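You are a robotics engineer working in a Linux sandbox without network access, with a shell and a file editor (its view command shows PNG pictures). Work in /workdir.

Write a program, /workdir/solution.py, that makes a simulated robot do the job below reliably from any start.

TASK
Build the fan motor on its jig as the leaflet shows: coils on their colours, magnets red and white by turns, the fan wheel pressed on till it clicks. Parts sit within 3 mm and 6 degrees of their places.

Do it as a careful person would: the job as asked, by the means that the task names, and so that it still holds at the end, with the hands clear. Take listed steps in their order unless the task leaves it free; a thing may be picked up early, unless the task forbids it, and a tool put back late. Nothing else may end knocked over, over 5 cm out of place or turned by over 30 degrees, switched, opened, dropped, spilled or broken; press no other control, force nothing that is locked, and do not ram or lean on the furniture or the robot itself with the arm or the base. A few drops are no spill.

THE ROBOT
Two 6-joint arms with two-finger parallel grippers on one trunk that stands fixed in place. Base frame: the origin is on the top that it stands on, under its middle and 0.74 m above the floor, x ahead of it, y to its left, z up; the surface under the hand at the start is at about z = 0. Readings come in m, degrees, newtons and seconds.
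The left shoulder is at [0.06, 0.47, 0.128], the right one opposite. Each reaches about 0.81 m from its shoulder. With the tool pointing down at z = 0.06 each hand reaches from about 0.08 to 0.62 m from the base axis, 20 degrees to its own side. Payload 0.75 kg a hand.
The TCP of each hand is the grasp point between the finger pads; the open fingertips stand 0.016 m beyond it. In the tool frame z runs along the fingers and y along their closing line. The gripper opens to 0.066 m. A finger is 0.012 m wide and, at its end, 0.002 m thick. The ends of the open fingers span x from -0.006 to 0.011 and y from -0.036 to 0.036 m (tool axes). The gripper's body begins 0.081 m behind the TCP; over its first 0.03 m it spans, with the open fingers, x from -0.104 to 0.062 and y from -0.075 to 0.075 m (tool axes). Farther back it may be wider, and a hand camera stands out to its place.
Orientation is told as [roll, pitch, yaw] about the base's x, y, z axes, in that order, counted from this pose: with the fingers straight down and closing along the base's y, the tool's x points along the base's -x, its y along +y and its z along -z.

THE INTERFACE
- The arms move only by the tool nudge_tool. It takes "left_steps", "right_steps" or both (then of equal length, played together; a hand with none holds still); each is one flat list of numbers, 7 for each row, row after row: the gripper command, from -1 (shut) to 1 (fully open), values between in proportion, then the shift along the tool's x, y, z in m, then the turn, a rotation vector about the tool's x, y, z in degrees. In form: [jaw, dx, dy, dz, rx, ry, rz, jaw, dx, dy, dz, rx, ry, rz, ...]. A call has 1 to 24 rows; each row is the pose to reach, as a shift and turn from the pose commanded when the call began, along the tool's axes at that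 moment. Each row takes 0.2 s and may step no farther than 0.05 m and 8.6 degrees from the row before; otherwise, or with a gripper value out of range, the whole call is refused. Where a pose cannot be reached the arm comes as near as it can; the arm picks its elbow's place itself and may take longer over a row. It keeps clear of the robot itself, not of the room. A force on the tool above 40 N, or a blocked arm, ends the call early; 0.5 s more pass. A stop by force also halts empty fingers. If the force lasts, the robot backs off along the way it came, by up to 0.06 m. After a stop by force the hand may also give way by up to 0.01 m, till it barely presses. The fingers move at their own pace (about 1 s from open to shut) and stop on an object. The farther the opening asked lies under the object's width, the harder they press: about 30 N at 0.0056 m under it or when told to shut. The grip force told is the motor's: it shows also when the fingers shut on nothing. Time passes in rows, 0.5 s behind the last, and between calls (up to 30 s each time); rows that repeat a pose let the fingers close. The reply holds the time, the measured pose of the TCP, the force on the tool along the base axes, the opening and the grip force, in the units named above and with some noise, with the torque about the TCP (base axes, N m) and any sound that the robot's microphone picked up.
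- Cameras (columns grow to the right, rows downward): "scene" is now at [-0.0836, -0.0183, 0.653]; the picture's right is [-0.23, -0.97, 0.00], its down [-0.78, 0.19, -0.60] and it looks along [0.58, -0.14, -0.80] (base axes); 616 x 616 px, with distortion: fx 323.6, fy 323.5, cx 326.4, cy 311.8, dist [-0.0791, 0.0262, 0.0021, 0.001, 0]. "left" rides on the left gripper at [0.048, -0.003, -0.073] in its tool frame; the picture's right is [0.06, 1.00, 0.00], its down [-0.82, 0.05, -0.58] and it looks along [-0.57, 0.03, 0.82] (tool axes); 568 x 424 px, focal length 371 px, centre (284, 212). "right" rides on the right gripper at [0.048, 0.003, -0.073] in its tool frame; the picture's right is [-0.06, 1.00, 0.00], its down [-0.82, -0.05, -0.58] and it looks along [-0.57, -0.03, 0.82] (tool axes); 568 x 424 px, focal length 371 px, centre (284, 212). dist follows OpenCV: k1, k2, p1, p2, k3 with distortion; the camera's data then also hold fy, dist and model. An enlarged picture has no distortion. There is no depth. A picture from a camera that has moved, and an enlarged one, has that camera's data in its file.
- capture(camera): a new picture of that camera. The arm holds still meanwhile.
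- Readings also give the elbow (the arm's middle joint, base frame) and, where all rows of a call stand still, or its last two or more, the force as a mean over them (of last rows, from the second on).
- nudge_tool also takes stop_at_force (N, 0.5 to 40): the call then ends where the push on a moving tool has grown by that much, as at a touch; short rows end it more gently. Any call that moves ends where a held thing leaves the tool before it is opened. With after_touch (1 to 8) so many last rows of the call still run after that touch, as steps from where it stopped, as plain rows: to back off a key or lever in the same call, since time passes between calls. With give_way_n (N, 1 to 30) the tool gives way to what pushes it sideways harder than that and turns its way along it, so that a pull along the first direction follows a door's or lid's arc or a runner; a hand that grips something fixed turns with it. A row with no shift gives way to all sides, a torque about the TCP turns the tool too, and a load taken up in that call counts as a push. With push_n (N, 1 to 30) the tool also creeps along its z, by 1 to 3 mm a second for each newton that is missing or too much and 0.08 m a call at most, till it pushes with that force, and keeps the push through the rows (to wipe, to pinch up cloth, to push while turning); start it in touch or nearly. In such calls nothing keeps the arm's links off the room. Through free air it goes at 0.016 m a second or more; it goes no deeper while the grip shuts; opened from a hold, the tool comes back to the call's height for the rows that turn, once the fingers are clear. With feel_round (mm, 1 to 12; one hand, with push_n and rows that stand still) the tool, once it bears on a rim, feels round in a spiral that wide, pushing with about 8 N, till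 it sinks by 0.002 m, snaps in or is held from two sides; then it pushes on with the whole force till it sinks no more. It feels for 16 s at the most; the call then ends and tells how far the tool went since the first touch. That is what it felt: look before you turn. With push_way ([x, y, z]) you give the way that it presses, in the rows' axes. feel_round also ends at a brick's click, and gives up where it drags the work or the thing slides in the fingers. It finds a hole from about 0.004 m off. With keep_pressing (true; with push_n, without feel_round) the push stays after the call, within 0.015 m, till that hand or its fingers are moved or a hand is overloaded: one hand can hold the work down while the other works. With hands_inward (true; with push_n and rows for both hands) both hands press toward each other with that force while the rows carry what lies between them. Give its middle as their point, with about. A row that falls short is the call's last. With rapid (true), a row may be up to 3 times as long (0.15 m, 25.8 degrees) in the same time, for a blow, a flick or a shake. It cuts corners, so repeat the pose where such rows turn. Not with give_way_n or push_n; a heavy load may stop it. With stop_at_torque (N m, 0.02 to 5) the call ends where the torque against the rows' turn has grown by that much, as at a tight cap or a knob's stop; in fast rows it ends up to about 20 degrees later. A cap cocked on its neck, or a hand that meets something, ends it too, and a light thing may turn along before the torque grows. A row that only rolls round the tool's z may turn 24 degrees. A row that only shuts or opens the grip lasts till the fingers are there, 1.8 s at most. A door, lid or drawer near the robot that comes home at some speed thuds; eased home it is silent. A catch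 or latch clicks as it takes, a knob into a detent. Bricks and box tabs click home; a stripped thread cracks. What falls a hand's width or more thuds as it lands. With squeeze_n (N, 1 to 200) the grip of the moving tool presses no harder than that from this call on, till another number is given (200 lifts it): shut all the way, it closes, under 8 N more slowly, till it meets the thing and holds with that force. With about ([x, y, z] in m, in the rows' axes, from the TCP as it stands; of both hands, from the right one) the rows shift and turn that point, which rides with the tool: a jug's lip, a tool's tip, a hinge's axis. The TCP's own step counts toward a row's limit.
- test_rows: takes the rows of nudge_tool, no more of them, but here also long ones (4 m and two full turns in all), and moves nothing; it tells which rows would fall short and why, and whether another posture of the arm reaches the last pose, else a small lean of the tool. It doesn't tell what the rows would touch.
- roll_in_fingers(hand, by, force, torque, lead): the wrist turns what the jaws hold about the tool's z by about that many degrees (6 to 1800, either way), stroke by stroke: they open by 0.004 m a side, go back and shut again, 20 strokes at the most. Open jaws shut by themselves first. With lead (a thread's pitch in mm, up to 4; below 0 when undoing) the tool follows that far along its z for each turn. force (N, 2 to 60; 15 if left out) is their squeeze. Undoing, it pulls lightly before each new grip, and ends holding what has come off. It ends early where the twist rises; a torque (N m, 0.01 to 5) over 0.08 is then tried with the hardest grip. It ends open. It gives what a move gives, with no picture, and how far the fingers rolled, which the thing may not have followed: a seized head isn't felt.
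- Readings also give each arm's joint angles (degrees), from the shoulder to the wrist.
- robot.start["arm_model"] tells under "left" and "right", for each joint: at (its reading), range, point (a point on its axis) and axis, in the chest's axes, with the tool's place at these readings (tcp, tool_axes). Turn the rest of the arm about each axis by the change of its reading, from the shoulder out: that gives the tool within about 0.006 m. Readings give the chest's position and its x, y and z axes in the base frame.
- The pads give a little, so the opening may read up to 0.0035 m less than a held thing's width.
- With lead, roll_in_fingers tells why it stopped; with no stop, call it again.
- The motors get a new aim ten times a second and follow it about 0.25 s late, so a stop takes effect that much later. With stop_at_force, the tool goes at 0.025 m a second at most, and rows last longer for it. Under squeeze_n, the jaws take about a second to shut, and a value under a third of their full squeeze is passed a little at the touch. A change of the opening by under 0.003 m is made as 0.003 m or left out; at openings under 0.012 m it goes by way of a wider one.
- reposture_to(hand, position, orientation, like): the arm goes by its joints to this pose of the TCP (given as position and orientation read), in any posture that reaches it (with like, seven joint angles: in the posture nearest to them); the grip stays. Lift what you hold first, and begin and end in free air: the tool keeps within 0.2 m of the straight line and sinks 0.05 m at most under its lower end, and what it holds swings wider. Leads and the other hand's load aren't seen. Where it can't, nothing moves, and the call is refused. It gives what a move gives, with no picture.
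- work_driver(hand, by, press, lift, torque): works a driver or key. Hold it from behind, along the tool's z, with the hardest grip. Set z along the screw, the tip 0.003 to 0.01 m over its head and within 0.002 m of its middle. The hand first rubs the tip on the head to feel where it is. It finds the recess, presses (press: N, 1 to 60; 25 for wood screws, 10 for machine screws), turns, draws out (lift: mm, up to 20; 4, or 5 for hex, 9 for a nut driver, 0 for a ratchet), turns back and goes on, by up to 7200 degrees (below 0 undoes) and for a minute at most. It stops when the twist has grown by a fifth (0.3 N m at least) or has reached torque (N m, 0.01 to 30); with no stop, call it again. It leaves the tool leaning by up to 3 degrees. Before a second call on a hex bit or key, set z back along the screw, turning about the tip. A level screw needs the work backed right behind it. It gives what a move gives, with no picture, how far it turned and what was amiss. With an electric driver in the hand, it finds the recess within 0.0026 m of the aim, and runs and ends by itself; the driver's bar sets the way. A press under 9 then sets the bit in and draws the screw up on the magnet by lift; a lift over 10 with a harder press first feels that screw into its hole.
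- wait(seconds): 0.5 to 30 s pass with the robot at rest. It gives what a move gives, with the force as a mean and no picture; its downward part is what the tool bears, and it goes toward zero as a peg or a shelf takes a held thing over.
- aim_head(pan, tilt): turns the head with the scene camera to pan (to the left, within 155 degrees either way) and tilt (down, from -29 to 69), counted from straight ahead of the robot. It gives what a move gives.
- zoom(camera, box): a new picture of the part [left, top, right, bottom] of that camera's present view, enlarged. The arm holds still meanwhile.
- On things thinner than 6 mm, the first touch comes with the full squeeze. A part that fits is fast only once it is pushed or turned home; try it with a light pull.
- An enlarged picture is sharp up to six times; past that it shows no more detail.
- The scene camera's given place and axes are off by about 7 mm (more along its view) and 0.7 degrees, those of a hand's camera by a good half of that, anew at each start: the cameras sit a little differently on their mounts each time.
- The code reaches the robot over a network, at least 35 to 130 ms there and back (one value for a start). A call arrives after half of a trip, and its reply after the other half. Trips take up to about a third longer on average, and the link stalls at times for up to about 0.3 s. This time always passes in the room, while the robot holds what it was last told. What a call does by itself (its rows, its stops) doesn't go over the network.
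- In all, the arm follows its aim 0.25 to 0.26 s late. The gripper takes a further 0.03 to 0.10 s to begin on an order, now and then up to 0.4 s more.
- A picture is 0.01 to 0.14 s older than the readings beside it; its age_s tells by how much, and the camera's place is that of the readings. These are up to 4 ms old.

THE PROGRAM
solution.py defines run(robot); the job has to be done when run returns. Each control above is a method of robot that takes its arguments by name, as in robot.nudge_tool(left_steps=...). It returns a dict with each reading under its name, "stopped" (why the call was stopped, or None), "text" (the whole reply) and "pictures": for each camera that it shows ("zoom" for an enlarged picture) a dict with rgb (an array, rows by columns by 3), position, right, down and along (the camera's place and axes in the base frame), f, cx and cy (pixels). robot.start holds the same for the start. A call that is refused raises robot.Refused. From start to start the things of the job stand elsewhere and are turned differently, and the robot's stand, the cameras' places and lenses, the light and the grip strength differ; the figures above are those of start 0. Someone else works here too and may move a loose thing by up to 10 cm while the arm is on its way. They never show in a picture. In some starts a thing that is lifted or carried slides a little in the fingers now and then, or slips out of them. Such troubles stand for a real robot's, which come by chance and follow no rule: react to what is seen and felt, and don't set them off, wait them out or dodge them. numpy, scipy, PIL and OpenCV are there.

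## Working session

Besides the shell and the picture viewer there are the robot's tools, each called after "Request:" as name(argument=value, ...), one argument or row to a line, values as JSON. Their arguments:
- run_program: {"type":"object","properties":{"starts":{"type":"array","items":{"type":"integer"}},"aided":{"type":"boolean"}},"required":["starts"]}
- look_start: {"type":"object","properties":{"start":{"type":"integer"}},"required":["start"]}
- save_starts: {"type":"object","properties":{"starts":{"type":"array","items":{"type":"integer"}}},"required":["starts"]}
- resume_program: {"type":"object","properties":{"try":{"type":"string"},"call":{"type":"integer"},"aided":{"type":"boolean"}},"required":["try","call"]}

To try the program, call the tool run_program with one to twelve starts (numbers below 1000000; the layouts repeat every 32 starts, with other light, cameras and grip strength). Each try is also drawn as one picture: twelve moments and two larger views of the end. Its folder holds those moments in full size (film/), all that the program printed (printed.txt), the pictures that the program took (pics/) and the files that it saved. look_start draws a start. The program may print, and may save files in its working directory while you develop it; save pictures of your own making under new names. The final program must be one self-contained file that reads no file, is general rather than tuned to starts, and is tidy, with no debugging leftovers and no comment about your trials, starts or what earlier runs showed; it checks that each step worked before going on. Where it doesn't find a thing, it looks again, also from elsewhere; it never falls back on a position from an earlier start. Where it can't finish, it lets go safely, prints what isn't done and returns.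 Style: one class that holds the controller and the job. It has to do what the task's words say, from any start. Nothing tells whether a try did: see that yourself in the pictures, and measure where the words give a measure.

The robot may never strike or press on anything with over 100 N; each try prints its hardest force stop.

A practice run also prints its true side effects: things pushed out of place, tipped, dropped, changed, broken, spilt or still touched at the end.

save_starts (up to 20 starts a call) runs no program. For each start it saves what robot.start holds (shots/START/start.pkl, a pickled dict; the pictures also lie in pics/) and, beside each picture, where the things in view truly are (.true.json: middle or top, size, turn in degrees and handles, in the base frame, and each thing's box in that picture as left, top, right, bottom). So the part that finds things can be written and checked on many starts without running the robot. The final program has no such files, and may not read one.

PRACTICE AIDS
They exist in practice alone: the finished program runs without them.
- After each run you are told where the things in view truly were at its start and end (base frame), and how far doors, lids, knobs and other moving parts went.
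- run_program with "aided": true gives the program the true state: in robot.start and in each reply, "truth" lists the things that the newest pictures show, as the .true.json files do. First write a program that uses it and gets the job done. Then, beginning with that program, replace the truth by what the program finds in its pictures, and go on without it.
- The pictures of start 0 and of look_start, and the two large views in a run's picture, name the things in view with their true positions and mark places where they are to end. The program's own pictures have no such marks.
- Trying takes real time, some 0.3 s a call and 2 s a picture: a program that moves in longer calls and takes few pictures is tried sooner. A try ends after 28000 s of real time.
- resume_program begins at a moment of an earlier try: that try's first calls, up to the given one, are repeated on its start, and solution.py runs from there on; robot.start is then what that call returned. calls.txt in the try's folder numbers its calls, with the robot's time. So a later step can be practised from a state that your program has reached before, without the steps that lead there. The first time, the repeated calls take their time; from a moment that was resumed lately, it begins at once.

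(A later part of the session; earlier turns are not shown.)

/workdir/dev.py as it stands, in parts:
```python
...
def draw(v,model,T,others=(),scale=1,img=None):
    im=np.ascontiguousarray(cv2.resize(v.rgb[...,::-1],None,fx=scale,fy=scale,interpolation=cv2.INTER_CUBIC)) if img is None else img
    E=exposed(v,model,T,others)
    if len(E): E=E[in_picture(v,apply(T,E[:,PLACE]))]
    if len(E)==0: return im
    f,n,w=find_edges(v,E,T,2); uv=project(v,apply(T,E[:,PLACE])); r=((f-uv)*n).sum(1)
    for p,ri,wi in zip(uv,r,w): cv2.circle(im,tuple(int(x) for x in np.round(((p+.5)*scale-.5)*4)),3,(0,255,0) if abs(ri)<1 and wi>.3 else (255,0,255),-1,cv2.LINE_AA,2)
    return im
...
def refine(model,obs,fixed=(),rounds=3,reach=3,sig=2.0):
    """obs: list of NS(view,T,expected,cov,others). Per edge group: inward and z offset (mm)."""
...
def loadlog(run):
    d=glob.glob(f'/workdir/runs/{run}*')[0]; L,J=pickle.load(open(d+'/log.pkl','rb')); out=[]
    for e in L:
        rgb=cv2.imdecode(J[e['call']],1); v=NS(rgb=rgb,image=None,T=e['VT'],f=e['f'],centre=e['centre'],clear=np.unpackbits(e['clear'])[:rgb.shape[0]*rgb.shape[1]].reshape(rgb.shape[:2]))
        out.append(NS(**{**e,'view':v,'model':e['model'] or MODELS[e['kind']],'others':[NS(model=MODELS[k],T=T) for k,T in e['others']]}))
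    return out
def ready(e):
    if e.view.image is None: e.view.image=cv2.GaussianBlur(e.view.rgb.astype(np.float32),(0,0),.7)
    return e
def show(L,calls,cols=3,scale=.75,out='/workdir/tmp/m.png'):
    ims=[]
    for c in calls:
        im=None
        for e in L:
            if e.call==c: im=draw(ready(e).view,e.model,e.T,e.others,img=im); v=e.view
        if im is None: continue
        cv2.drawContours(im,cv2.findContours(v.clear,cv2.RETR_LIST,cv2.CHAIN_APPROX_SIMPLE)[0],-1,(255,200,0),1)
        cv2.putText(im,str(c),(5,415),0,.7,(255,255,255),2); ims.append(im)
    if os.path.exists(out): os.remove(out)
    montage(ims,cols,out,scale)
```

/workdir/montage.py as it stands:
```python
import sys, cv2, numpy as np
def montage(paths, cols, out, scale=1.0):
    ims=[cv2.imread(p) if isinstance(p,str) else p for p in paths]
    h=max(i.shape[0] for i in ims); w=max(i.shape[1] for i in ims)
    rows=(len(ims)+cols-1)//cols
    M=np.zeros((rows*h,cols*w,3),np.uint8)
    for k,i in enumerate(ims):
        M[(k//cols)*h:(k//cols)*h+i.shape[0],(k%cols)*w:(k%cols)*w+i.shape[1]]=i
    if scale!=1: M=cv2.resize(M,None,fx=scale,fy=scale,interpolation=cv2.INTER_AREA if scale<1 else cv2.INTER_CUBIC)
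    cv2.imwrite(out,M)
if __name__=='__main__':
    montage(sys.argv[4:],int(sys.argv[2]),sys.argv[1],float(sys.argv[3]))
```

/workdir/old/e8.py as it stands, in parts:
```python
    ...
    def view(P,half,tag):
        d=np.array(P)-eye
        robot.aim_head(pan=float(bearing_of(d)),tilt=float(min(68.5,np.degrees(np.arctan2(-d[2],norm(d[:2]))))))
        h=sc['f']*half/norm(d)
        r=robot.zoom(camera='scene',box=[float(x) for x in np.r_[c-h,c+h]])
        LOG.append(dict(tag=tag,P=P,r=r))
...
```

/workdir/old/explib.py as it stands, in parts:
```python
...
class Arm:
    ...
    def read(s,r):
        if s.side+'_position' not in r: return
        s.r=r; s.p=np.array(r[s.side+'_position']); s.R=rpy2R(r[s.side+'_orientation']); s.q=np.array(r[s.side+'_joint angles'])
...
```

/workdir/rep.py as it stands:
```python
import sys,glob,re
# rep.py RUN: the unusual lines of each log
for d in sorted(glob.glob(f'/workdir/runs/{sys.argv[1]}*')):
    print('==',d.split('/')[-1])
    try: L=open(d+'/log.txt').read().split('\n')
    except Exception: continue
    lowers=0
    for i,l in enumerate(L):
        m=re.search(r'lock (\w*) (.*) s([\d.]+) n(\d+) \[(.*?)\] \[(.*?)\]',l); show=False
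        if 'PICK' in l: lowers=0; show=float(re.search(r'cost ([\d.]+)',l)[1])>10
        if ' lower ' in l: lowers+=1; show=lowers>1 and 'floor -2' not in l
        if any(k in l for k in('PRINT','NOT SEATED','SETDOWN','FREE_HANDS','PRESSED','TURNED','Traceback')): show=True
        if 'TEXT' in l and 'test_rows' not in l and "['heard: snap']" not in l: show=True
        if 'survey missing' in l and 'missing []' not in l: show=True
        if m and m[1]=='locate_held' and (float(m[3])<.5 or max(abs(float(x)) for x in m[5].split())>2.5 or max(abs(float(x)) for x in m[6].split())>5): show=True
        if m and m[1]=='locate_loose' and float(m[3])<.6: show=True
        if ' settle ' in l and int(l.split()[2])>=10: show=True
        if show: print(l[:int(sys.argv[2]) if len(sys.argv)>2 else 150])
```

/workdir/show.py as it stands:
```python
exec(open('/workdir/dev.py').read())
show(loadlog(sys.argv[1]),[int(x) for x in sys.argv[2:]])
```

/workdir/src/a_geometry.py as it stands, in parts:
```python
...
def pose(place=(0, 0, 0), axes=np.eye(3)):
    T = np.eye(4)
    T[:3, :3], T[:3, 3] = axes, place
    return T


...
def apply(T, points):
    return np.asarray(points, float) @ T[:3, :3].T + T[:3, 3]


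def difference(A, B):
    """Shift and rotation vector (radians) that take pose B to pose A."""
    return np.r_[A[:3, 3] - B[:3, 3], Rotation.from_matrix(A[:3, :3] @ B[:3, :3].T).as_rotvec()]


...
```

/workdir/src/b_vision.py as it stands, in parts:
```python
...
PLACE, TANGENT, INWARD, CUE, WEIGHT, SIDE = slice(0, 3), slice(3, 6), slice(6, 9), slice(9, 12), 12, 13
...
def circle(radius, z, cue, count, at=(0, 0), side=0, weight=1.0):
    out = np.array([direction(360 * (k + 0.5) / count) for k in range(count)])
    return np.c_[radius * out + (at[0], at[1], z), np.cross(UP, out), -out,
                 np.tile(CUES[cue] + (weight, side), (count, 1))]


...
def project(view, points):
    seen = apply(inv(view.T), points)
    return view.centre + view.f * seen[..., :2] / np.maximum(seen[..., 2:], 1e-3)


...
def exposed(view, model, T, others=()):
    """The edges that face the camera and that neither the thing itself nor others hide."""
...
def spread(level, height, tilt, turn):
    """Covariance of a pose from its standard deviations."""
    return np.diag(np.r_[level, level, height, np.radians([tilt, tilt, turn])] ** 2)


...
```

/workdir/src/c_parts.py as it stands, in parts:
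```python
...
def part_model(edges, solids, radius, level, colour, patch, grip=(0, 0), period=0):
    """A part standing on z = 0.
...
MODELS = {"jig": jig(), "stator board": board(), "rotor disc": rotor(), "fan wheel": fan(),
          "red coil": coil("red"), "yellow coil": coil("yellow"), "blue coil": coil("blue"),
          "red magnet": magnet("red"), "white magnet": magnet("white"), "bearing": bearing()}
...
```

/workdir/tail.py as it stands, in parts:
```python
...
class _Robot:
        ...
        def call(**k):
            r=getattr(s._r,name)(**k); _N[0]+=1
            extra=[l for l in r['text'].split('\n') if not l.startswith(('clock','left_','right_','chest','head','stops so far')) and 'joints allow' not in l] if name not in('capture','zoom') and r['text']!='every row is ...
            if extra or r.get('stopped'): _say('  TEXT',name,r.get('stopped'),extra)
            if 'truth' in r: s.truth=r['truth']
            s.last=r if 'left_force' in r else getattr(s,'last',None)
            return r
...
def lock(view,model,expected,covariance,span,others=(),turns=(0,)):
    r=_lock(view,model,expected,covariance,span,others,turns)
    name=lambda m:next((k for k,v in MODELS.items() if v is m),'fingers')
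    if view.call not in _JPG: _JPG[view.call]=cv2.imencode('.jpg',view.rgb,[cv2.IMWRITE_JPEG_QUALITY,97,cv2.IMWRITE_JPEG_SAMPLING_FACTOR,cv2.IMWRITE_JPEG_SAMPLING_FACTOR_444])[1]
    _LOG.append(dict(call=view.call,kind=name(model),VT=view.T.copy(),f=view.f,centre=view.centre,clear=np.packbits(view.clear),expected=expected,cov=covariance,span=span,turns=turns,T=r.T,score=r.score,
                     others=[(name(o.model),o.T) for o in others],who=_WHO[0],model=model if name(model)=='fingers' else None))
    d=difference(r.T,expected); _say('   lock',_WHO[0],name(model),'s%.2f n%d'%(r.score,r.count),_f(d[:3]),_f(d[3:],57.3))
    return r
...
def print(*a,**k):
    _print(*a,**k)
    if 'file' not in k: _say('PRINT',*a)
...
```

Request:
run_program(
  starts=[2,4,5,6],
  aided=true,
)

```text
start 2: the program ran to its end; ended at 586 s after 622 calls; force stops 0; side effects: none; picture: runs/024_start2/film.png
truly, at the start (base frame, m): stator board middle [0.152, 0.198, 0.017], turned 5.0 degrees; red coil middle [0.331, 0.252, 0.008], turned 109.0 degrees; yellow coil middle [0.257, 0.178, 0.008], turned 31.0 degrees; blue coil middle [0.411, 0.207, 0.008], turned 81.0 degrees; red coil middle [0.29, 0.222, 0.008], turned 164.0 degrees; yellow coil middle [0.414, 0.346, 0.008], turned 5.0 degrees; blue coil middle [0.293, 0.378, 0.008], turned -130.0 degrees; red coil middle [0.386, 0.421, 0.008], turned -85.0 degrees; yellow coil middle [0.236, 0.369, 0.008], turned -150.0 degrees; blue coil middle [0.27, 0.424, 0.008], turned -71.0 degrees; double row bearing middle [0.023, 0.282, 0.006], turned -26.0 degrees; rotor disc middle [0.166, 0.011, 0.014], turned -136.0 degrees; red magnet middle [0.156, -0.265, 0.007], turned 84.0 degrees; white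 magnet middle [0.22, -0.302, 0.007], turned 3.0 degrees; red magnet middle [0.247, -0.215, 0.007], turned -110.0 degrees; white magnet middle [0.22, -0.357, 0.007], turned 68.0 degrees
truly, at the end (base frame, m): stator board middle [0.34, 0.0, 0.029], turned -90.0 degrees; red coil middle [0.359, -0.032, 0.025], turned 115.0 degrees; yellow coil middle [0.377, -0.012, 0.025], turned 1.0 degrees; blue coil middle [0.376, 0.014, 0.025], turned 61.0 degrees; red coil middle [0.303, 0.001, 0.025], turned 144.0 degrees; yellow coil middle [0.312, -0.024, 0.025], turned -33.0 degrees; blue coil middle [0.334, -0.037, 0.025], turned -139.0 degrees; red coil middle [0.359, 0.034, 0.025], turned -83.0 degrees; yellow coil middle [0.334, 0.038, 0.025], turned -140.0 degrees; blue coil middle [0.311, 0.025, 0.025], turned -170.0 degrees; double row bearing middle [0.34, 0.001, 0.041], turned 6.0 degrees; rotor disc middle [0.34, 0.001, 0.048], turned -148.0 degrees; red magnet middle [0.372, 0.021, 0.045], turned -96.0 degrees; red magnet middle [0.341, -0.037, 0.045], turned -74.0 degrees; white magnet middle [0.338, 0.039, 0.045], turned 164.0 degrees; fan wheel middle [0.34, 0.001, 0.065], turned -169.0 degrees
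t=610 built 20 clicked True notseated 0 setdown 0

start 4: the program ran to its end; ended at 717 s after 718 calls; force stops 0; side effects: none; picture: runs/024_start4/film.png
truly, at the start (base frame, m): stator board middle [0.373, 0.06, 0.017], turned -59.0 degrees; red coil middle [0.195, 0.129, 0.008], turned -2.0 degrees; yellow coil middle [0.2, 0.198, 0.008], turned -127.0 degrees; blue coil middle [0.286, 0.211, 0.008], turned 121.0 degrees; red coil middle [0.371, 0.208, 0.008], turned -22.0 degrees; yellow coil middle [0.369, 0.268, 0.008], turned -15.0 degrees; blue coil middle [0.19, 0.254, 0.008], turned -79.0 degrees; red coil middle [0.463, 0.3, 0.008], turned -20.0 degrees; yellow coil middle [0.116, 0.258, 0.008], turned -116.0 degrees; blue coil middle [0.325, 0.312, 0.008], turned -123.0 degrees; double row bearing middle [0.196, -0.021, 0.006], turned -19.0 degrees; rotor disc middle [0.528, -0.406, 0.014], turned 92.0 degrees; red magnet middle [0.179, -0.351, 0.007], turned -53.0 degrees; white magnet middle [0.31, -0.497, 0.007], turned -119.0 degrees; red magnet middle [0.273, -0.439, 0.007], turned -78.0 degrees; white magnet middle [0.323, -0.554, 0.007], turned 29.0 degrees
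truly, at the end (base frame, m): stator board middle [0.341, -0.1, 0.029], turned -90.0 degrees; red coil middle [0.303, -0.1, 0.025], turned -2.0 degrees; yellow coil middle [0.376, -0.112, 0.025], turned -153.0 degrees; blue coil middle [0.334, -0.137, 0.025], turned -116.0 degrees; red coil middle [0.36, -0.067, 0.025], turned -2.0 degrees; yellow coil middle [0.312, -0.124, 0.025], turned -44.0 degrees; blue coil middle [0.312, -0.075, 0.025], turned -137.0 degrees; red coil middle [0.359, -0.133, 0.025], turned -39.0 degrees; yellow coil middle [0.334, -0.062, 0.025], turned -93.0 degrees; blue coil middle [0.376, -0.086, 0.025], turned -153.0 degrees; double row bearing middle [0.341, -0.1, 0.041], turned -48.0 degrees; rotor disc middle [0.341, -0.099, 0.048], turned 151.0 degrees; red magnet middle [0.307, -0.082, 0.045], turned -42.0 degrees; white magnet middle [0.374, -0.118, 0.045], turned -70.0 degrees; red magnet middle [0.372, -0.079, 0.045], turned -37.0 degrees; white magnet middle [0.34, -0.061, 0.045], turned 112.0 degrees
Trying again, because the yellow coil is no longer in its place.
t=829 built 20 clicked True notseated 0 setdown 0

start 5: the program ran to its end; ended at 658 s after 646 calls; force stops 0; side effects: none; picture: runs/024_start5/film.png
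truly, at the start (base frame, m): stator board middle [0.192, 0.066, 0.017], turned -152.0 degrees; red coil middle [0.378, 0.101, 0.008], turned 84.0 degrees; yellow coil middle [0.351, 0.155, 0.008], turned 141.0 degrees; blue coil middle [0.276, 0.197, 0.008], turned 74.0 degrees; red coil middle [0.345, 0.356, 0.008], turned -96.0 degrees; yellow coil middle [0.326, 0.282, 0.008], turned 171.0 degrees; blue coil middle [0.073, 0.241, 0.008], turned -130.0 degrees; red coil middle [0.465, 0.455, 0.008], turned -80.0 degrees; yellow coil middle [0.239, 0.441, 0.008], turned -86.0 degrees; blue coil middle [0.286, 0.484, 0.008], turned 14.0 degrees; double row bearing middle [0.269, -0.158, 0.006], turned -27.0 degrees; rotor disc middle [0.087, -0.134, 0.014], turned -135.0 degrees; red magnet middle [0.305, -0.206, 0.007], turned 24.0 degrees; white magnet middle [0.188, -0.405, 0.007], turned 141.0 degrees; red magnet middle [0.231, -0.28, 0.007], turned -117.0 degrees; white magnet middle [0.268, -0.372, 0.007], turned -21.0 degrees
truly, at the end (base frame, m): stator board middle [0.341, 0.0, 0.029], turned -90.0 degrees; red coil middle [0.359, 0.033, 0.025], turned 145.0 degrees; yellow coil middle [0.311, -0.024, 0.025], turned 131.0 degrees; blue coil middle [0.377, 0.013, 0.025], turned 64.0 degrees; red coil middle [0.303, 0.0, 0.025], turned -142.0 degrees; yellow coil middle [0.377, -0.013, 0.025], turned 122.0 degrees; blue coil middle [0.312, 0.024, 0.025], turned -159.0 degrees; red coil middle [0.36, -0.033, 0.025], turned -103.0 degrees; yellow coil middle [0.334, 0.037, 0.025], turned -85.0 degrees; blue coil middle [0.334, -0.038, 0.025], turned -20.0 degrees; double row bearing middle [0.341, 0.0, 0.041], turned -27.0 degrees; rotor disc middle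 [0.34, 0.001, 0.048], turned -150.0 degrees; red magnet middle [0.373, 0.019, 0.045], turned 33.0 degrees; fan wheel middle [0.34, 0.001, 0.065], turned -10.0 degrees; parts bin middle [0.695, -0.53, 0.035], turned -91.0 degrees; parts bin middle [0.695, 0.53, 0.035], turned -91.0 degrees
Trying again, because the right arm was stopped: stopped in row 6 (right hand): the held thing left the tool; the commanded pose is now the measured one.
t=658 built 20 clicked True notseated 0 setdown 0

start 6: the program ran to its end; ended at 603 s after 631 calls; force stops 0; side effects: none; picture: runs/024_start6/film.png
truly, at the start (base frame, m): stator board middle [0.429, 0.205, 0.017], turned 67.0 degrees; red coil middle [0.199, 0.158, 0.008], turned 146.0 degrees; yellow coil middle [0.246, 0.107, 0.008], turned -106.0 degrees; blue coil middle [0.227, 0.241, 0.008], turned 30.0 degrees; red coil middle [0.346, 0.336, 0.008], turned 113.0 degrees; yellow coil middle [0.312, 0.19, 0.008], turned -103.0 degrees; blue coil middle [0.248, 0.305, 0.008], turned 175.0 degrees; red coil middle [0.457, 0.35, 0.008], turned -123.0 degrees; yellow coil middle [0.236, 0.354, 0.008], turned -27.0 degrees; blue coil middle [0.231, 0.463, 0.008], turned 99.0 degrees; double row bearing middle [0.398, -0.128, 0.006], turned -169.0 degrees; rotor disc middle [0.154, -0.119, 0.014], turned -29.0 degrees; red magnet middle [0.141, -0.236, 0.007], turned 6.0 degrees; white magnet middle [0.274, -0.276, 0.007], turned -73.0 degrees; red magnet middle [0.233, -0.308, 0.007], turned 2.0 degrees; white magnet middle [0.142, -0.314, 0.007], turned 176.0 degrees
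truly, at the end (base frame, m): stator board middle [0.289, -0.05, 0.029], turned -90.0 degrees; red coil middle [0.251, -0.049, 0.025], turned 146.0 degrees; yellow coil middle [0.325, -0.062, 0.025], turned -135.0 degrees; blue coil middle [0.325, -0.037, 0.025], turned 9.0 degrees; red coil middle [0.309, -0.017, 0.025], turned 123.0 degrees; yellow coil middle [0.261, -0.074, 0.025], turned -124.0 degrees; blue coil middle [0.283, -0.088, 0.025], turned -177.0 degrees; red coil middle [0.309, -0.083, 0.025], turned 164.0 degrees; yellow coil middle [0.282, -0.012, 0.025], turned -17.0 degrees; blue coil middle [0.26, -0.025, 0.025], turned -20.0 degrees; rotor disc middle [0.289, -0.05, 0.048], turned -31.0 degrees; red magnet middle [0.322, -0.032, 0.045], turned -5.0 degrees; white magnet middle [0.321, -0.069, 0.045], turned -54.0 degrees; red magnet middle [0.256, -0.03, 0.045], turned 19.0 degrees; fan wheel middle [0.289, -0.05, 0.065], turned -51.0 degrees; parts bin middle [0.645, 0.48, 0.035], turned -91.0 degrees
t=622 built 20 clicked True notseated 0 setdown 0
```

```bash
cd /workdir; python3 rep.py 024 170
```

```text
== 024_start2
#540    lock locate_held white magnet s0.57 n32 [-1.2 -2.9 -3.3] [3.0 -1.6 0.0]
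#567    lock locate_held white magnet s0.75 n42 [-0.9 -4.1 0.6] [-5.5 0.3 -0.2]
#578    lower 2 floor 0 [1.1 -0.1 0.9] F [1.7, 1.0, 2.6]
#585 TURNED 0 1.7 [([0.34, 0.001, 0.048], [0.035, 0.062], -148.0, 0)]
#621 PRESSED True 12 []
#622 PRINT t=610 built 20 clicked True notseated 0 setdown 0
== 024_start4
#79    lock locate_held red coil s0.89 n58 [-0.4 -3.0 -1.2] [0.3 -0.4 0.0]
#83    lock locate_held red coil s0.90 n59 [-0.4 -3.1 -1.1] [0.5 -0.6 -0.0]
#199    lock locate_loose yellow coil s0.03 n2 [0.3 -3.5 -0.2] [0.5 0.2 0.1]
#199 PRINT Trying again, because the yellow coil is no longer in its place.
#199 FREE_HANDS [('left', None, 32.7), ('right', None, 65.6)]
#546    lock locate_held white magnet s0.59 n35 [-2.5 -3.5 -1.5] [0.9 -0.3 -0.0]
#559    lower 3 floor 0 [-0.3 1.3 1.7] F [-1.1, -1.0, 11.5]
#565    lower 3 floor 0 [0.6 0.1 1.8] F [-0.9, -1.6, 11.2]
#572    lower 3 floor 0 [0.4 0.8 1.5] F [0.6, 0.1, 12.4]
#577    lower 3 floor 0 [0.6 0.9 1.6] F [-0.5, -0.4, 12.9]
#584    lower 3 floor 0 [0.3 0.3 1.8] F [-1.2, -2.3, 10.7]
#591    lower 3 floor 0 [-0.6 0.2 1.9] F [-1.5, -1.1, 13.0]
#597    lower 2 floor 0 [-0.4 -0.4 0.7] F [-0.5, -0.3, 9.3]
#621    lock locate_held white magnet s0.60 n35 [-3.0 -2.7 -1.3] [1.3 -1.1 0.0]
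#634    lower 4 floor 0 [0.7 0.6 2.2] F [-0.1, -0.2, 10.1]
#641    lower 3 floor 0 [0.7 0.3 2.2] F [0.7, 0.5, 9.1]
#647    lower 3 floor 0 [0.5 0.4 2.2] F [0.6, -0.1, 12.2]
#653    lower 4 floor 0 [0.7 1.0 2.0] F [1.8, 1.5, 11.9]
#659    lower 3 floor 0 [0.1 0.3 1.8] F [1.6, 2.0, 9.7]
#666    lower 3 floor 0 [0.1 0.6 2.2] F [-0.5, 1.0, 11.5]
#670    lower 2 floor 0 [-0.3 -0.2 -0.8] F [-0.1, 0.2, 2.3]
#677 TURNED 0 1.0 [([0.341, -0.099, 0.048], [0.035, 0.062], 151.0, 0)]
#717 PRESSED True 13 []
#718 PRINT t=829 built 20 clicked True notseated 0 setdown 0
== 024_start5
#313    lock locate_held blue coil s0.65 n40 [0.1 -0.5 -0.4] [5.5 -0.6 -0.0]
#370   TEXT nudge_tool stopped in row 6 (right hand): the held thing left the tool; the commanded pose is now the measured one ['stopped in row 6 (right hand): the held t
#370 PRINT Trying again, because the right arm was stopped: stopped in row 6 (right hand): the held thing left the tool; the commanded pose is now the measured one.
#370 FREE_HANDS [('left', None, 65.7), ('right', 'rotor disc', 0.0)]
#448    lower 3 floor 0 [0.6 0.1 -1.6] F [-0.6, -1.6, 1.2]
#604 TURNED 8 -0.4 [([0.34, 0.0, 0.048], [0.035, 0.062], -150.0, 0)]
#645 PRESSED True 14 []
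#646 PRINT t=658 built 20 clicked True notseated 0 setdown 0
== 024_start6
#556    lock locate_held white magnet s0.47 n26 [-3.0 -2.7 -2.1] [0.8 2.9 -0.0]
#578    lock locate_held white magnet s0.44 n24 [2.5 3.1 4.0] [1.0 0.3 0.1]
#590 TURNED 0 -0.3 [([0.289, -0.05, 0.048], [0.035, 0.062], -31.0, 0)]
#630 PRESSED True 13 []
#631 PRINT t=622 built 20 clicked True notseated 0 setdown 0
```

```bash
cd /workdir && cat > crop.py <<'E'
exec(open('/workdir/dev.py').read())
# crop.py RUN:call[:kindword] ... : close-ups of logged fits (expected pose = blue dots)
ims=[]; cache={}
for a in sys.argv[1:]:
    run,c,*k=a.split(':'); L=cache.setdefault(run,None) or loadlog(run); cache[run]=L
    e=ready([e for e in L if e.call==int(c) and (k[0] in e.kind if k else e.model.small)][-1]); S=3
    im=draw(e.view,e.model,e.T,e.others,scale=S)
    for p in project(e.view,apply(e.expected,exposed(e.view,e.model,e.expected)[:,PLACE])): cv2.circle(im,tuple(int((x+.5)*S) for x in p),1,(255,128,0),-1)
    cv2.drawContours(im,[x*S for x in cv2.findContours(e.view.clear,cv2.RETR_LIST,cv2.CHAIN_APPROX_SIMPLE)[0]],-1,(0,200,255),1)
    c0=(project(e.view,apply(e.expected,(0,0,.008)))*S).astype(int)+900; r=int(S*e.view.f*(e.model.radius+.011)/norm(e.view.T[:3,3]-e.T[:3,3]))
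    im=cv2.resize(cv2.copyMakeBorder(im,900,900,900,900,0)[c0[1]-r:c0[1]+r,c0[0]-r:c0[0]+r],(330,330),interpolation=cv2.INTER_AREA); cv2.putText(im,a[-14:],(3,322),0,.5,(255,255,255),1); ims.append(im)
montage(ims,4,'/workdir/tmp/m.png',1)
E
python3 crop.py 024_start2:540 024_start2:567 024_start4:546 024_start4:621 024_start6:556 024_start6:578 024_start4:79 024_start5:313
```

```text
(no output)
```

View /workdir/tmp/m.png

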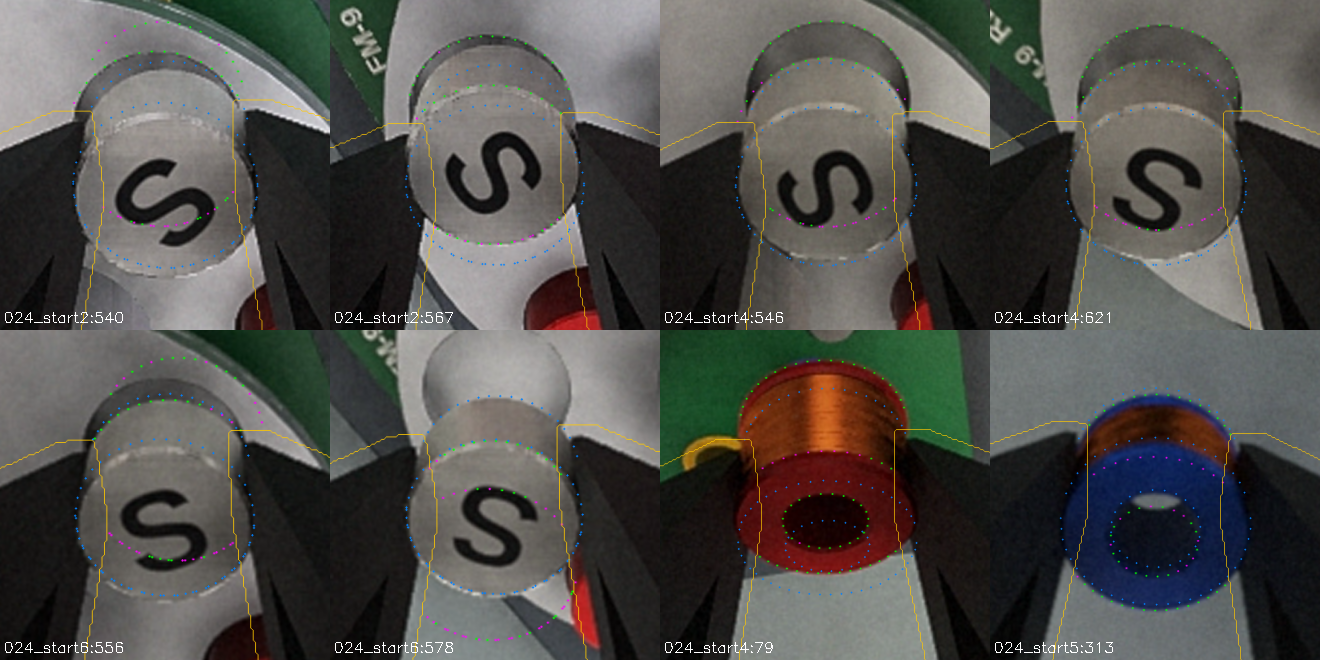

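```bash
cd /workdir && awk '/#6[0-9] PICK/,/#9[0-9] .*SEATED/' runs/024_start4/log.txt | grep -v "gap\|settle\|built" | cut -c1-130; awk '/#55[0-9] PICK/,/#58[0-9] .*SEATED/' runs/024_start2/log.txt | grep -v "gap\|settle\|built"| cut -c1-130;  cat > tmp/r6.py <<'E'
exec(open('dev.py').read())
res={}
for run in ('023_start0','023_start1','024_start2','024_start4','024_start5','024_start6'):
    L=loadlog(run)
    for e in L:
        if e.who=='locate_held' and e.model.small:
            ready(e); v=NS(**{**vars(e.view),'clear':np.ones_like(e.view.clear)})
            r=lock(v,e.model,e.expected,e.cov,e.span); d=difference(r.T,e.expected)
            dc=e.view.T[:3,:3].T@(apply(r.T,(0,0,.01))-apply(e.expected,(0,0,.01)))*1e3
            res.setdefault(e.kind,[]).append(np.r_[r.score,dc,np.degrees(norm(d[3:5]))])
            if r.score<.6 or norm(dc)>2.2: print(run,e.call,e.kind,'%.2f'%r.score,d[:3]*1e3,d[3:5]*57.3)
            e.view.image=None
for k,v in res.items(): v=np.array(v); print(k,len(v),'median',np.median(v,0),'mad',1.48*np.median(abs(v-np.median(v,0)),0),'min score %.2f'%v[:,0].min())
E
python3 tmp/r6.py
```

```text
#68 PICK red coil right [211 132 -0] cost 1.7 lean 21 pick 80 place 80 lift 0 t=73
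#70    lock locate_loose red coil s0.85 n68 [0.3 0.4 -0.8] [0.8 -0.3 -0.0]
#75    lock locate_held red coil s0.82 n54 [-0.4 -2.5 -1.6] [0.7 -0.2 -0.0]
#79    lock locate_held red coil s0.89 n58 [-0.4 -3.0 -1.2] [0.3 -0.4 0.0]
#83    lock locate_held red coil s0.90 n59 [-0.4 -3.1 -1.1] [0.5 -0.6 -0.0]
#89    lower 4 floor 0 [-0.1 0.7 -0.1] F [1.2, 0.9, 5.0]
#93    lock seated red coil s0.90 n72 [0.4 0.5 -0.1] [1.3 -0.3 0.0]
#93 SEATED red coil [317.1 -97.9 16.9] 0 [([0.303, -0.099, 0.025], [0.017, 0.033], -1.0, 0)]
023_start0 398 bearing 0.77 [ 5.66 -1.00  0.53] [-0.16  0.00]
023_start0 401 bearing 0.75 [ 4.92 -2.74  0.60] [ 0.10 -0.23]
023_start0 410 bearing 0.73 [ 4.91 -2.61  0.62] [ 0.26 -0.29]
023_start1 391 bearing 0.57 [ 0.95  0.95 -0.63] [ 1.95 -1.77]
023_start1 396 bearing 0.59 [ 1.15  1.12 -1.12] [ 3.25 -0.80]
024_start2 357 bearing 0.54 [ 0.06 -2.29  0.10] [-2.73  1.11]
024_start2 360 bearing 0.66 [ 0.56 -1.01  2.23] [-0.38 -0.23]
024_start2 365 bearing 0.70 [ 0.59 -1.05  2.17] [-0.79 -0.26]
024_start2 451 red magnet 0.85 [ 0.65  1.43  1.32] [-2.66  0.78]
024_start2 455 red magnet 0.84 [ 0.66  1.46  1.24] [-2.51  0.85]
024_start2 458 red magnet 0.82 [ 0.60  1.47  1.29] [-2.31  1.17]
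024_start2 559 white magnet 0.68 [-1.37 -1.13 -2.11] [ 0.12  1.38]
024_start2 563 white magnet 0.65 [-0.75 -2.07 -1.72] [-3.50  2.36]
024_start2 567 white magnet 0.64 [-0.67 -1.82 -1.59] [-0.88  0.35]
024_start4 75 red coil 0.75 [-0.40 -2.59 -1.52] [ 0.61 -0.24]
024_start4 79 red coil 0.86 [-0.44 -3.04 -1.19] [ 0.32 -0.40]
024_start4 83 red coil 0.86 [-0.42 -3.08 -1.08] [ 0.54 -0.59]
024_start4 381 bearing 0.56 [-0.04 -0.40 -1.97] [ 2.39  0.72]
024_start4 384 bearing 0.57 [-0.13 -0.26 -2.21] [ 2.90 -0.83]
024_start4 386 bearing 0.55 [-0.01 -0.41 -2.18] [ 2.14 -1.79]
024_start5 340 bearing 0.60 [ 1.53  1.83 -1.66] [ 1.14 -2.42]
024_start6 381 bearing 0.55 [ 0.55  2.25 -0.67] [ 2.68  0.19]
024_start6 384 bearing 0.59 [ 1.39  2.01 -1.04] [ 1.43 -1.36]
024_start6 390 bearing 0.59 [ 1.45  1.31  0.40] [-0.55 -1.78]
024_start6 437 red magnet 0.86 [ 0.93  1.95  1.02] [-2.11  0.77]
024_start6 441 red magnet 0.81 [ 1.48  2.06  1.23] [ 1.24 -1.27]
024_start6 446 red magnet 0.78 [ 1.38  1.88  1.32] [ 0.91 -0.66]
024_start6 492 red magnet 0.81 [ 0.96  0.76  1.56] [-2.33  1.64]
024_start6 496 red magnet 0.90 [ 0.85  1.02  1.43] [-2.12  1.53]
024_start6 498 red magnet 0.81 [ 0.87  1.07  1.87] [ 0.57 -0.66]
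red coil 54 median [ 0.79  0.03  0.05 -0.37  0.80] mad [ 0.06  0.13  0.52  0.35  0.37] min score 0.69
yellow coil 54 median [ 0.85  0.03 -0.38 -0.36  1.06] mad [ 0.05  0.13  0.74  0.42  0.49] min score 0.72
blue coil 54 median [ 0.83  0.06 -0.01 -0.28  1.03] mad [ 0.05  0.09  0.70  0.73  0.42] min score 0.65
bearing 18 median [ 0.59 -0.06  1.16  1.39  2.57] mad [ 0.05  0.26  1.29  1.02  0.88] min score 0.54
red magnet 54 median [ 0.81 -0.05  0.63  0.10  2.67] mad [ 0.05  0.09  1.07  0.48  0.78] min score 0.73
white magnet 56 median [ 0.72 -0.11  0.74  0.38  2.55] mad [ 0.07  0.22  1.08  0.72  1.66] min score 0.60
```

```bash
cd /workdir && cat > tmp/r7.py <<'E'
exec(open('dev.py').read())
SIZE_DOUBT=1e-6
def mag(colour):
    return part_model([circle(0.01, 0.0137, colour, 32, side=-1), circle(0.01, 0.0137, "any", 48,side=-1),circle(0.0098, 0.0138, "any", 48,side=1),
         circle(0.01, 0.00145, colour.replace("white", "any"), 48, side=1)],
        [(0, 0, 0.0093, 0.002, 0.013)], 0.01, 0.014, colour.replace("white", "grey"),(0.0082, 0.014), (0.02, 0.0075))
M={'red magnet':mag('red'),'white magnet':mag('white'),'bearing':MODELS['bearing'],'red coil':MODELS['red coil'],'yellow coil':MODELS['yellow coil'],'blue coil':MODELS['blue coil']}
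Ls=[e for run in ('023_start0','023_start1','024_start2','024_start4','024_start5','024_start6') for e in loadlog(run)]
for k,m in M.items():
    obs=[]
    for e in Ls:
        if e.kind!=k or e.score<.5: continue
        ready(e)
        if e.who=='locate_held':
            if len([o for o in obs if o.held])*2>len(obs): continue
            v=NS(**{**vars(e.view),'clear':np.ones_like(e.view.clear)}); r=lock(v,e.model,e.expected,e.cov,e.span)
            obs.append(NS(view=v,T=r.T,expected=e.expected,cov=spread(.002,.001,1,1),others=(),held=1))
        elif e.who in('seated','locate_loose'):
            obs.append(NS(view=e.view,T=e.T,expected=pose(np.r_[e.T[:2,3],e.expected[2,3]]),cov=spread(.003,.0003 if e.who=='seated' else .0005,.3,100),others=e.others,held=0))
            obs[-1].T=pose(e.T[:3,3])
    print(k,len(obs)); refine(m,obs,reach=2,sig=1.0)
    for e in Ls: e.view.image=None
E
python3 tmp/r7.py | sed 's/  */ /g'
```

```text
red magnet 108
0 [ 1.45 1.00 -0.50 -0.50 1.00 1.00 0.00 0.00] out,dz [-0.07 0.07] sd [ 0.03 0.29] n 1787 match 0.94 strength 0.96
1 [13.70 0.00 0.00 0.00 1.00 -1.00 0.00 0.00] out,dz [-0.24 0.99] sd [ 0.03 0.25] n 2803 match 0.96 strength 0.98
2 [13.70 1.00 -0.50 -0.50 1.00 -1.00 0.00 0.00] out,dz [-0.26 1.06] sd [ 0.03 0.25] n 1857 match 0.98 strength 0.99
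3 [ 13.80 0.00 0.00 0.00 1.00 1.00 0.00 0.00] out,dz [ 0.08 0.84] sd [ 0.03 0.26] n 2166 match 0.74 strength 0.89
white magnet 110
0 [ 1.45 0.00 0.00 0.00 1.00 1.00 0.00 0.00] out,dz [ 0.08 -0.80] sd [ 0.03 0.30] n 1664 match 0.89 strength 0.93
1 [13.70 0.00 0.00 0.00 1.00 -1.00 0.00 0.00] out,dz [-0.22 0.36] sd [ 0.03 0.25] n 2922 match 0.91 strength 0.98
2 [13.70 0.33 0.33 0.33 1.00 -1.00 0.00 0.00] out,dz [-0.24 0.42] sd [ 0.03 0.25] n 1944 match 0.85 strength 0.93
3 [ 13.80 0.00 0.00 0.00 1.00 1.00 0.00 0.00] out,dz [ 0.23 -0.31] sd [ 0.03 0.27] n 2031 match 0.82 strength 0.95
bearing 36
0 [ 0.40 0.00 0.00 0.00 0.50 1.00 0.00 0.00] out,dz [-0.31 0.53] sd [ 0.05 0.30] n 715 match 0.67 strength 0.83
1 [ 11.40 0.00 0.00 0.00 0.50 0.00 0.00 0.00] out,dz [-0.24 0.63] sd [ 0.03 0.27] n 1728 match 0.53 strength 0.91
2 [12.00 -0.33 -0.33 -0.33 1.00 0.00 0.00 0.00] out,dz [-0.16 0.35] sd [ 0.02 0.27] n 2592 match 0.62 strength 0.84
3 [ 12.00 0.33 0.33 0.33 1.00 0.00 0.00 0.00] out,dz [-0.03 0.40] sd [ 0.02 0.27] n 1152 match 0.74 strength 0.94
red coil 108
0 [ 0.40 1.00 -0.50 -0.50 1.00 1.00 0.00 0.00] out,dz [ 0.18 -0.16] sd [ 0.03 0.23] n 2211 match 0.98 strength 0.99
1 [14.80 1.00 -0.50 -0.50 0.50 1.00 0.00 0.00] out,dz [ 0.03 -0.19] sd [ 0.03 0.20] n 2243 match 0.63 strength 0.84
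2 [15.60 1.00 -0.50 -0.50 1.00 -1.00 0.00 0.00] out,dz [-0.09 -0.08] sd [ 0.03 0.19] n 2769 match 0.97 strength 0.98
3 [15.80 -0.33 -0.33 -0.33 1.00 0.00 0.00 0.00] out,dz [ 0.09 -0.49] sd [ 0.01 0.19] n 2592 match 0.80 strength 0.90
yellow coil 109
0 [ 0.40 0.50 0.50 -1.00 1.00 1.00 0.00 0.00] out,dz [ 0.22 -0.14] sd [ 0.03 0.22] n 2168 match 0.97 strength 0.98
1 [14.80 0.50 0.50 -1.00 0.50 1.00 0.00 0.00] out,dz [-0.01 -0.55] sd [ 0.03 0.20] n 2274 match 0.73 strength 0.90
2 [15.60 0.50 0.50 -1.00 1.00 -1.00 0.00 0.00] out,dz [-0.10 -0.06] sd [ 0.03 0.19] n 2791 match 0.97 strength 0.99
3 [15.80 -0.33 -0.33 -0.33 1.00 0.00 0.00 0.00] out,dz [ 0.03 -0.51] sd [ 0.01 0.19] n 2616 match 0.91 strength 0.96
blue coil 107
0 [ 0.40 -0.50 -0.50 1.00 1.00 1.00 0.00 0.00] out,dz [ 0.31 0.04] sd [ 0.03 0.23] n 2084 match 0.92 strength 0.95
1 [14.80 -0.50 -0.50 1.00 0.50 1.00 0.00 0.00] out,dz [-0.08 -0.71] sd [ 0.03 0.20] n 2237 match 0.91 strength 0.95
2 [15.60 -0.50 -0.50 1.00 1.00 -1.00 0.00 0.00] out,dz [-0.08 -0.00] sd [ 0.03 0.20] n 2752 match 0.98 strength 0.98
3 [15.80 -0.33 -0.33 -0.33 1.00 0.00 0.00 0.00] out,dz [ 0.10 -0.39] sd [ 0.01 0.20] n 2568 match 0.84 strength 0.93
```

```bash
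cd /workdir; ls; wc -l src/*; cat build.sh
```

```text
__pycache__
build.sh
crop.py
dev.py
montage.py
old
pics
plot.py
rep.py
resume.py
runs
shots
show.py
solution.py
src
start0
tail.py
tmp
x.py
  172 src/a_geometry.py
  232 src/b_vision.py
  160 src/c_parts.py
  172 src/d_motion.py
  122 src/e_look.py
   95 src/f_plan.py
  264 src/g_job.py
 1217 total
#!/bin/bash
# ./build.sh [dev [extra.py]]
cd /workdir; cat src/[a-y]_*.py > solution.py
if [ "$1" = dev ]; then cat tail.py $2 >> solution.py; fi
python3 -m py_compile solution.py && wc -l solution.py
```

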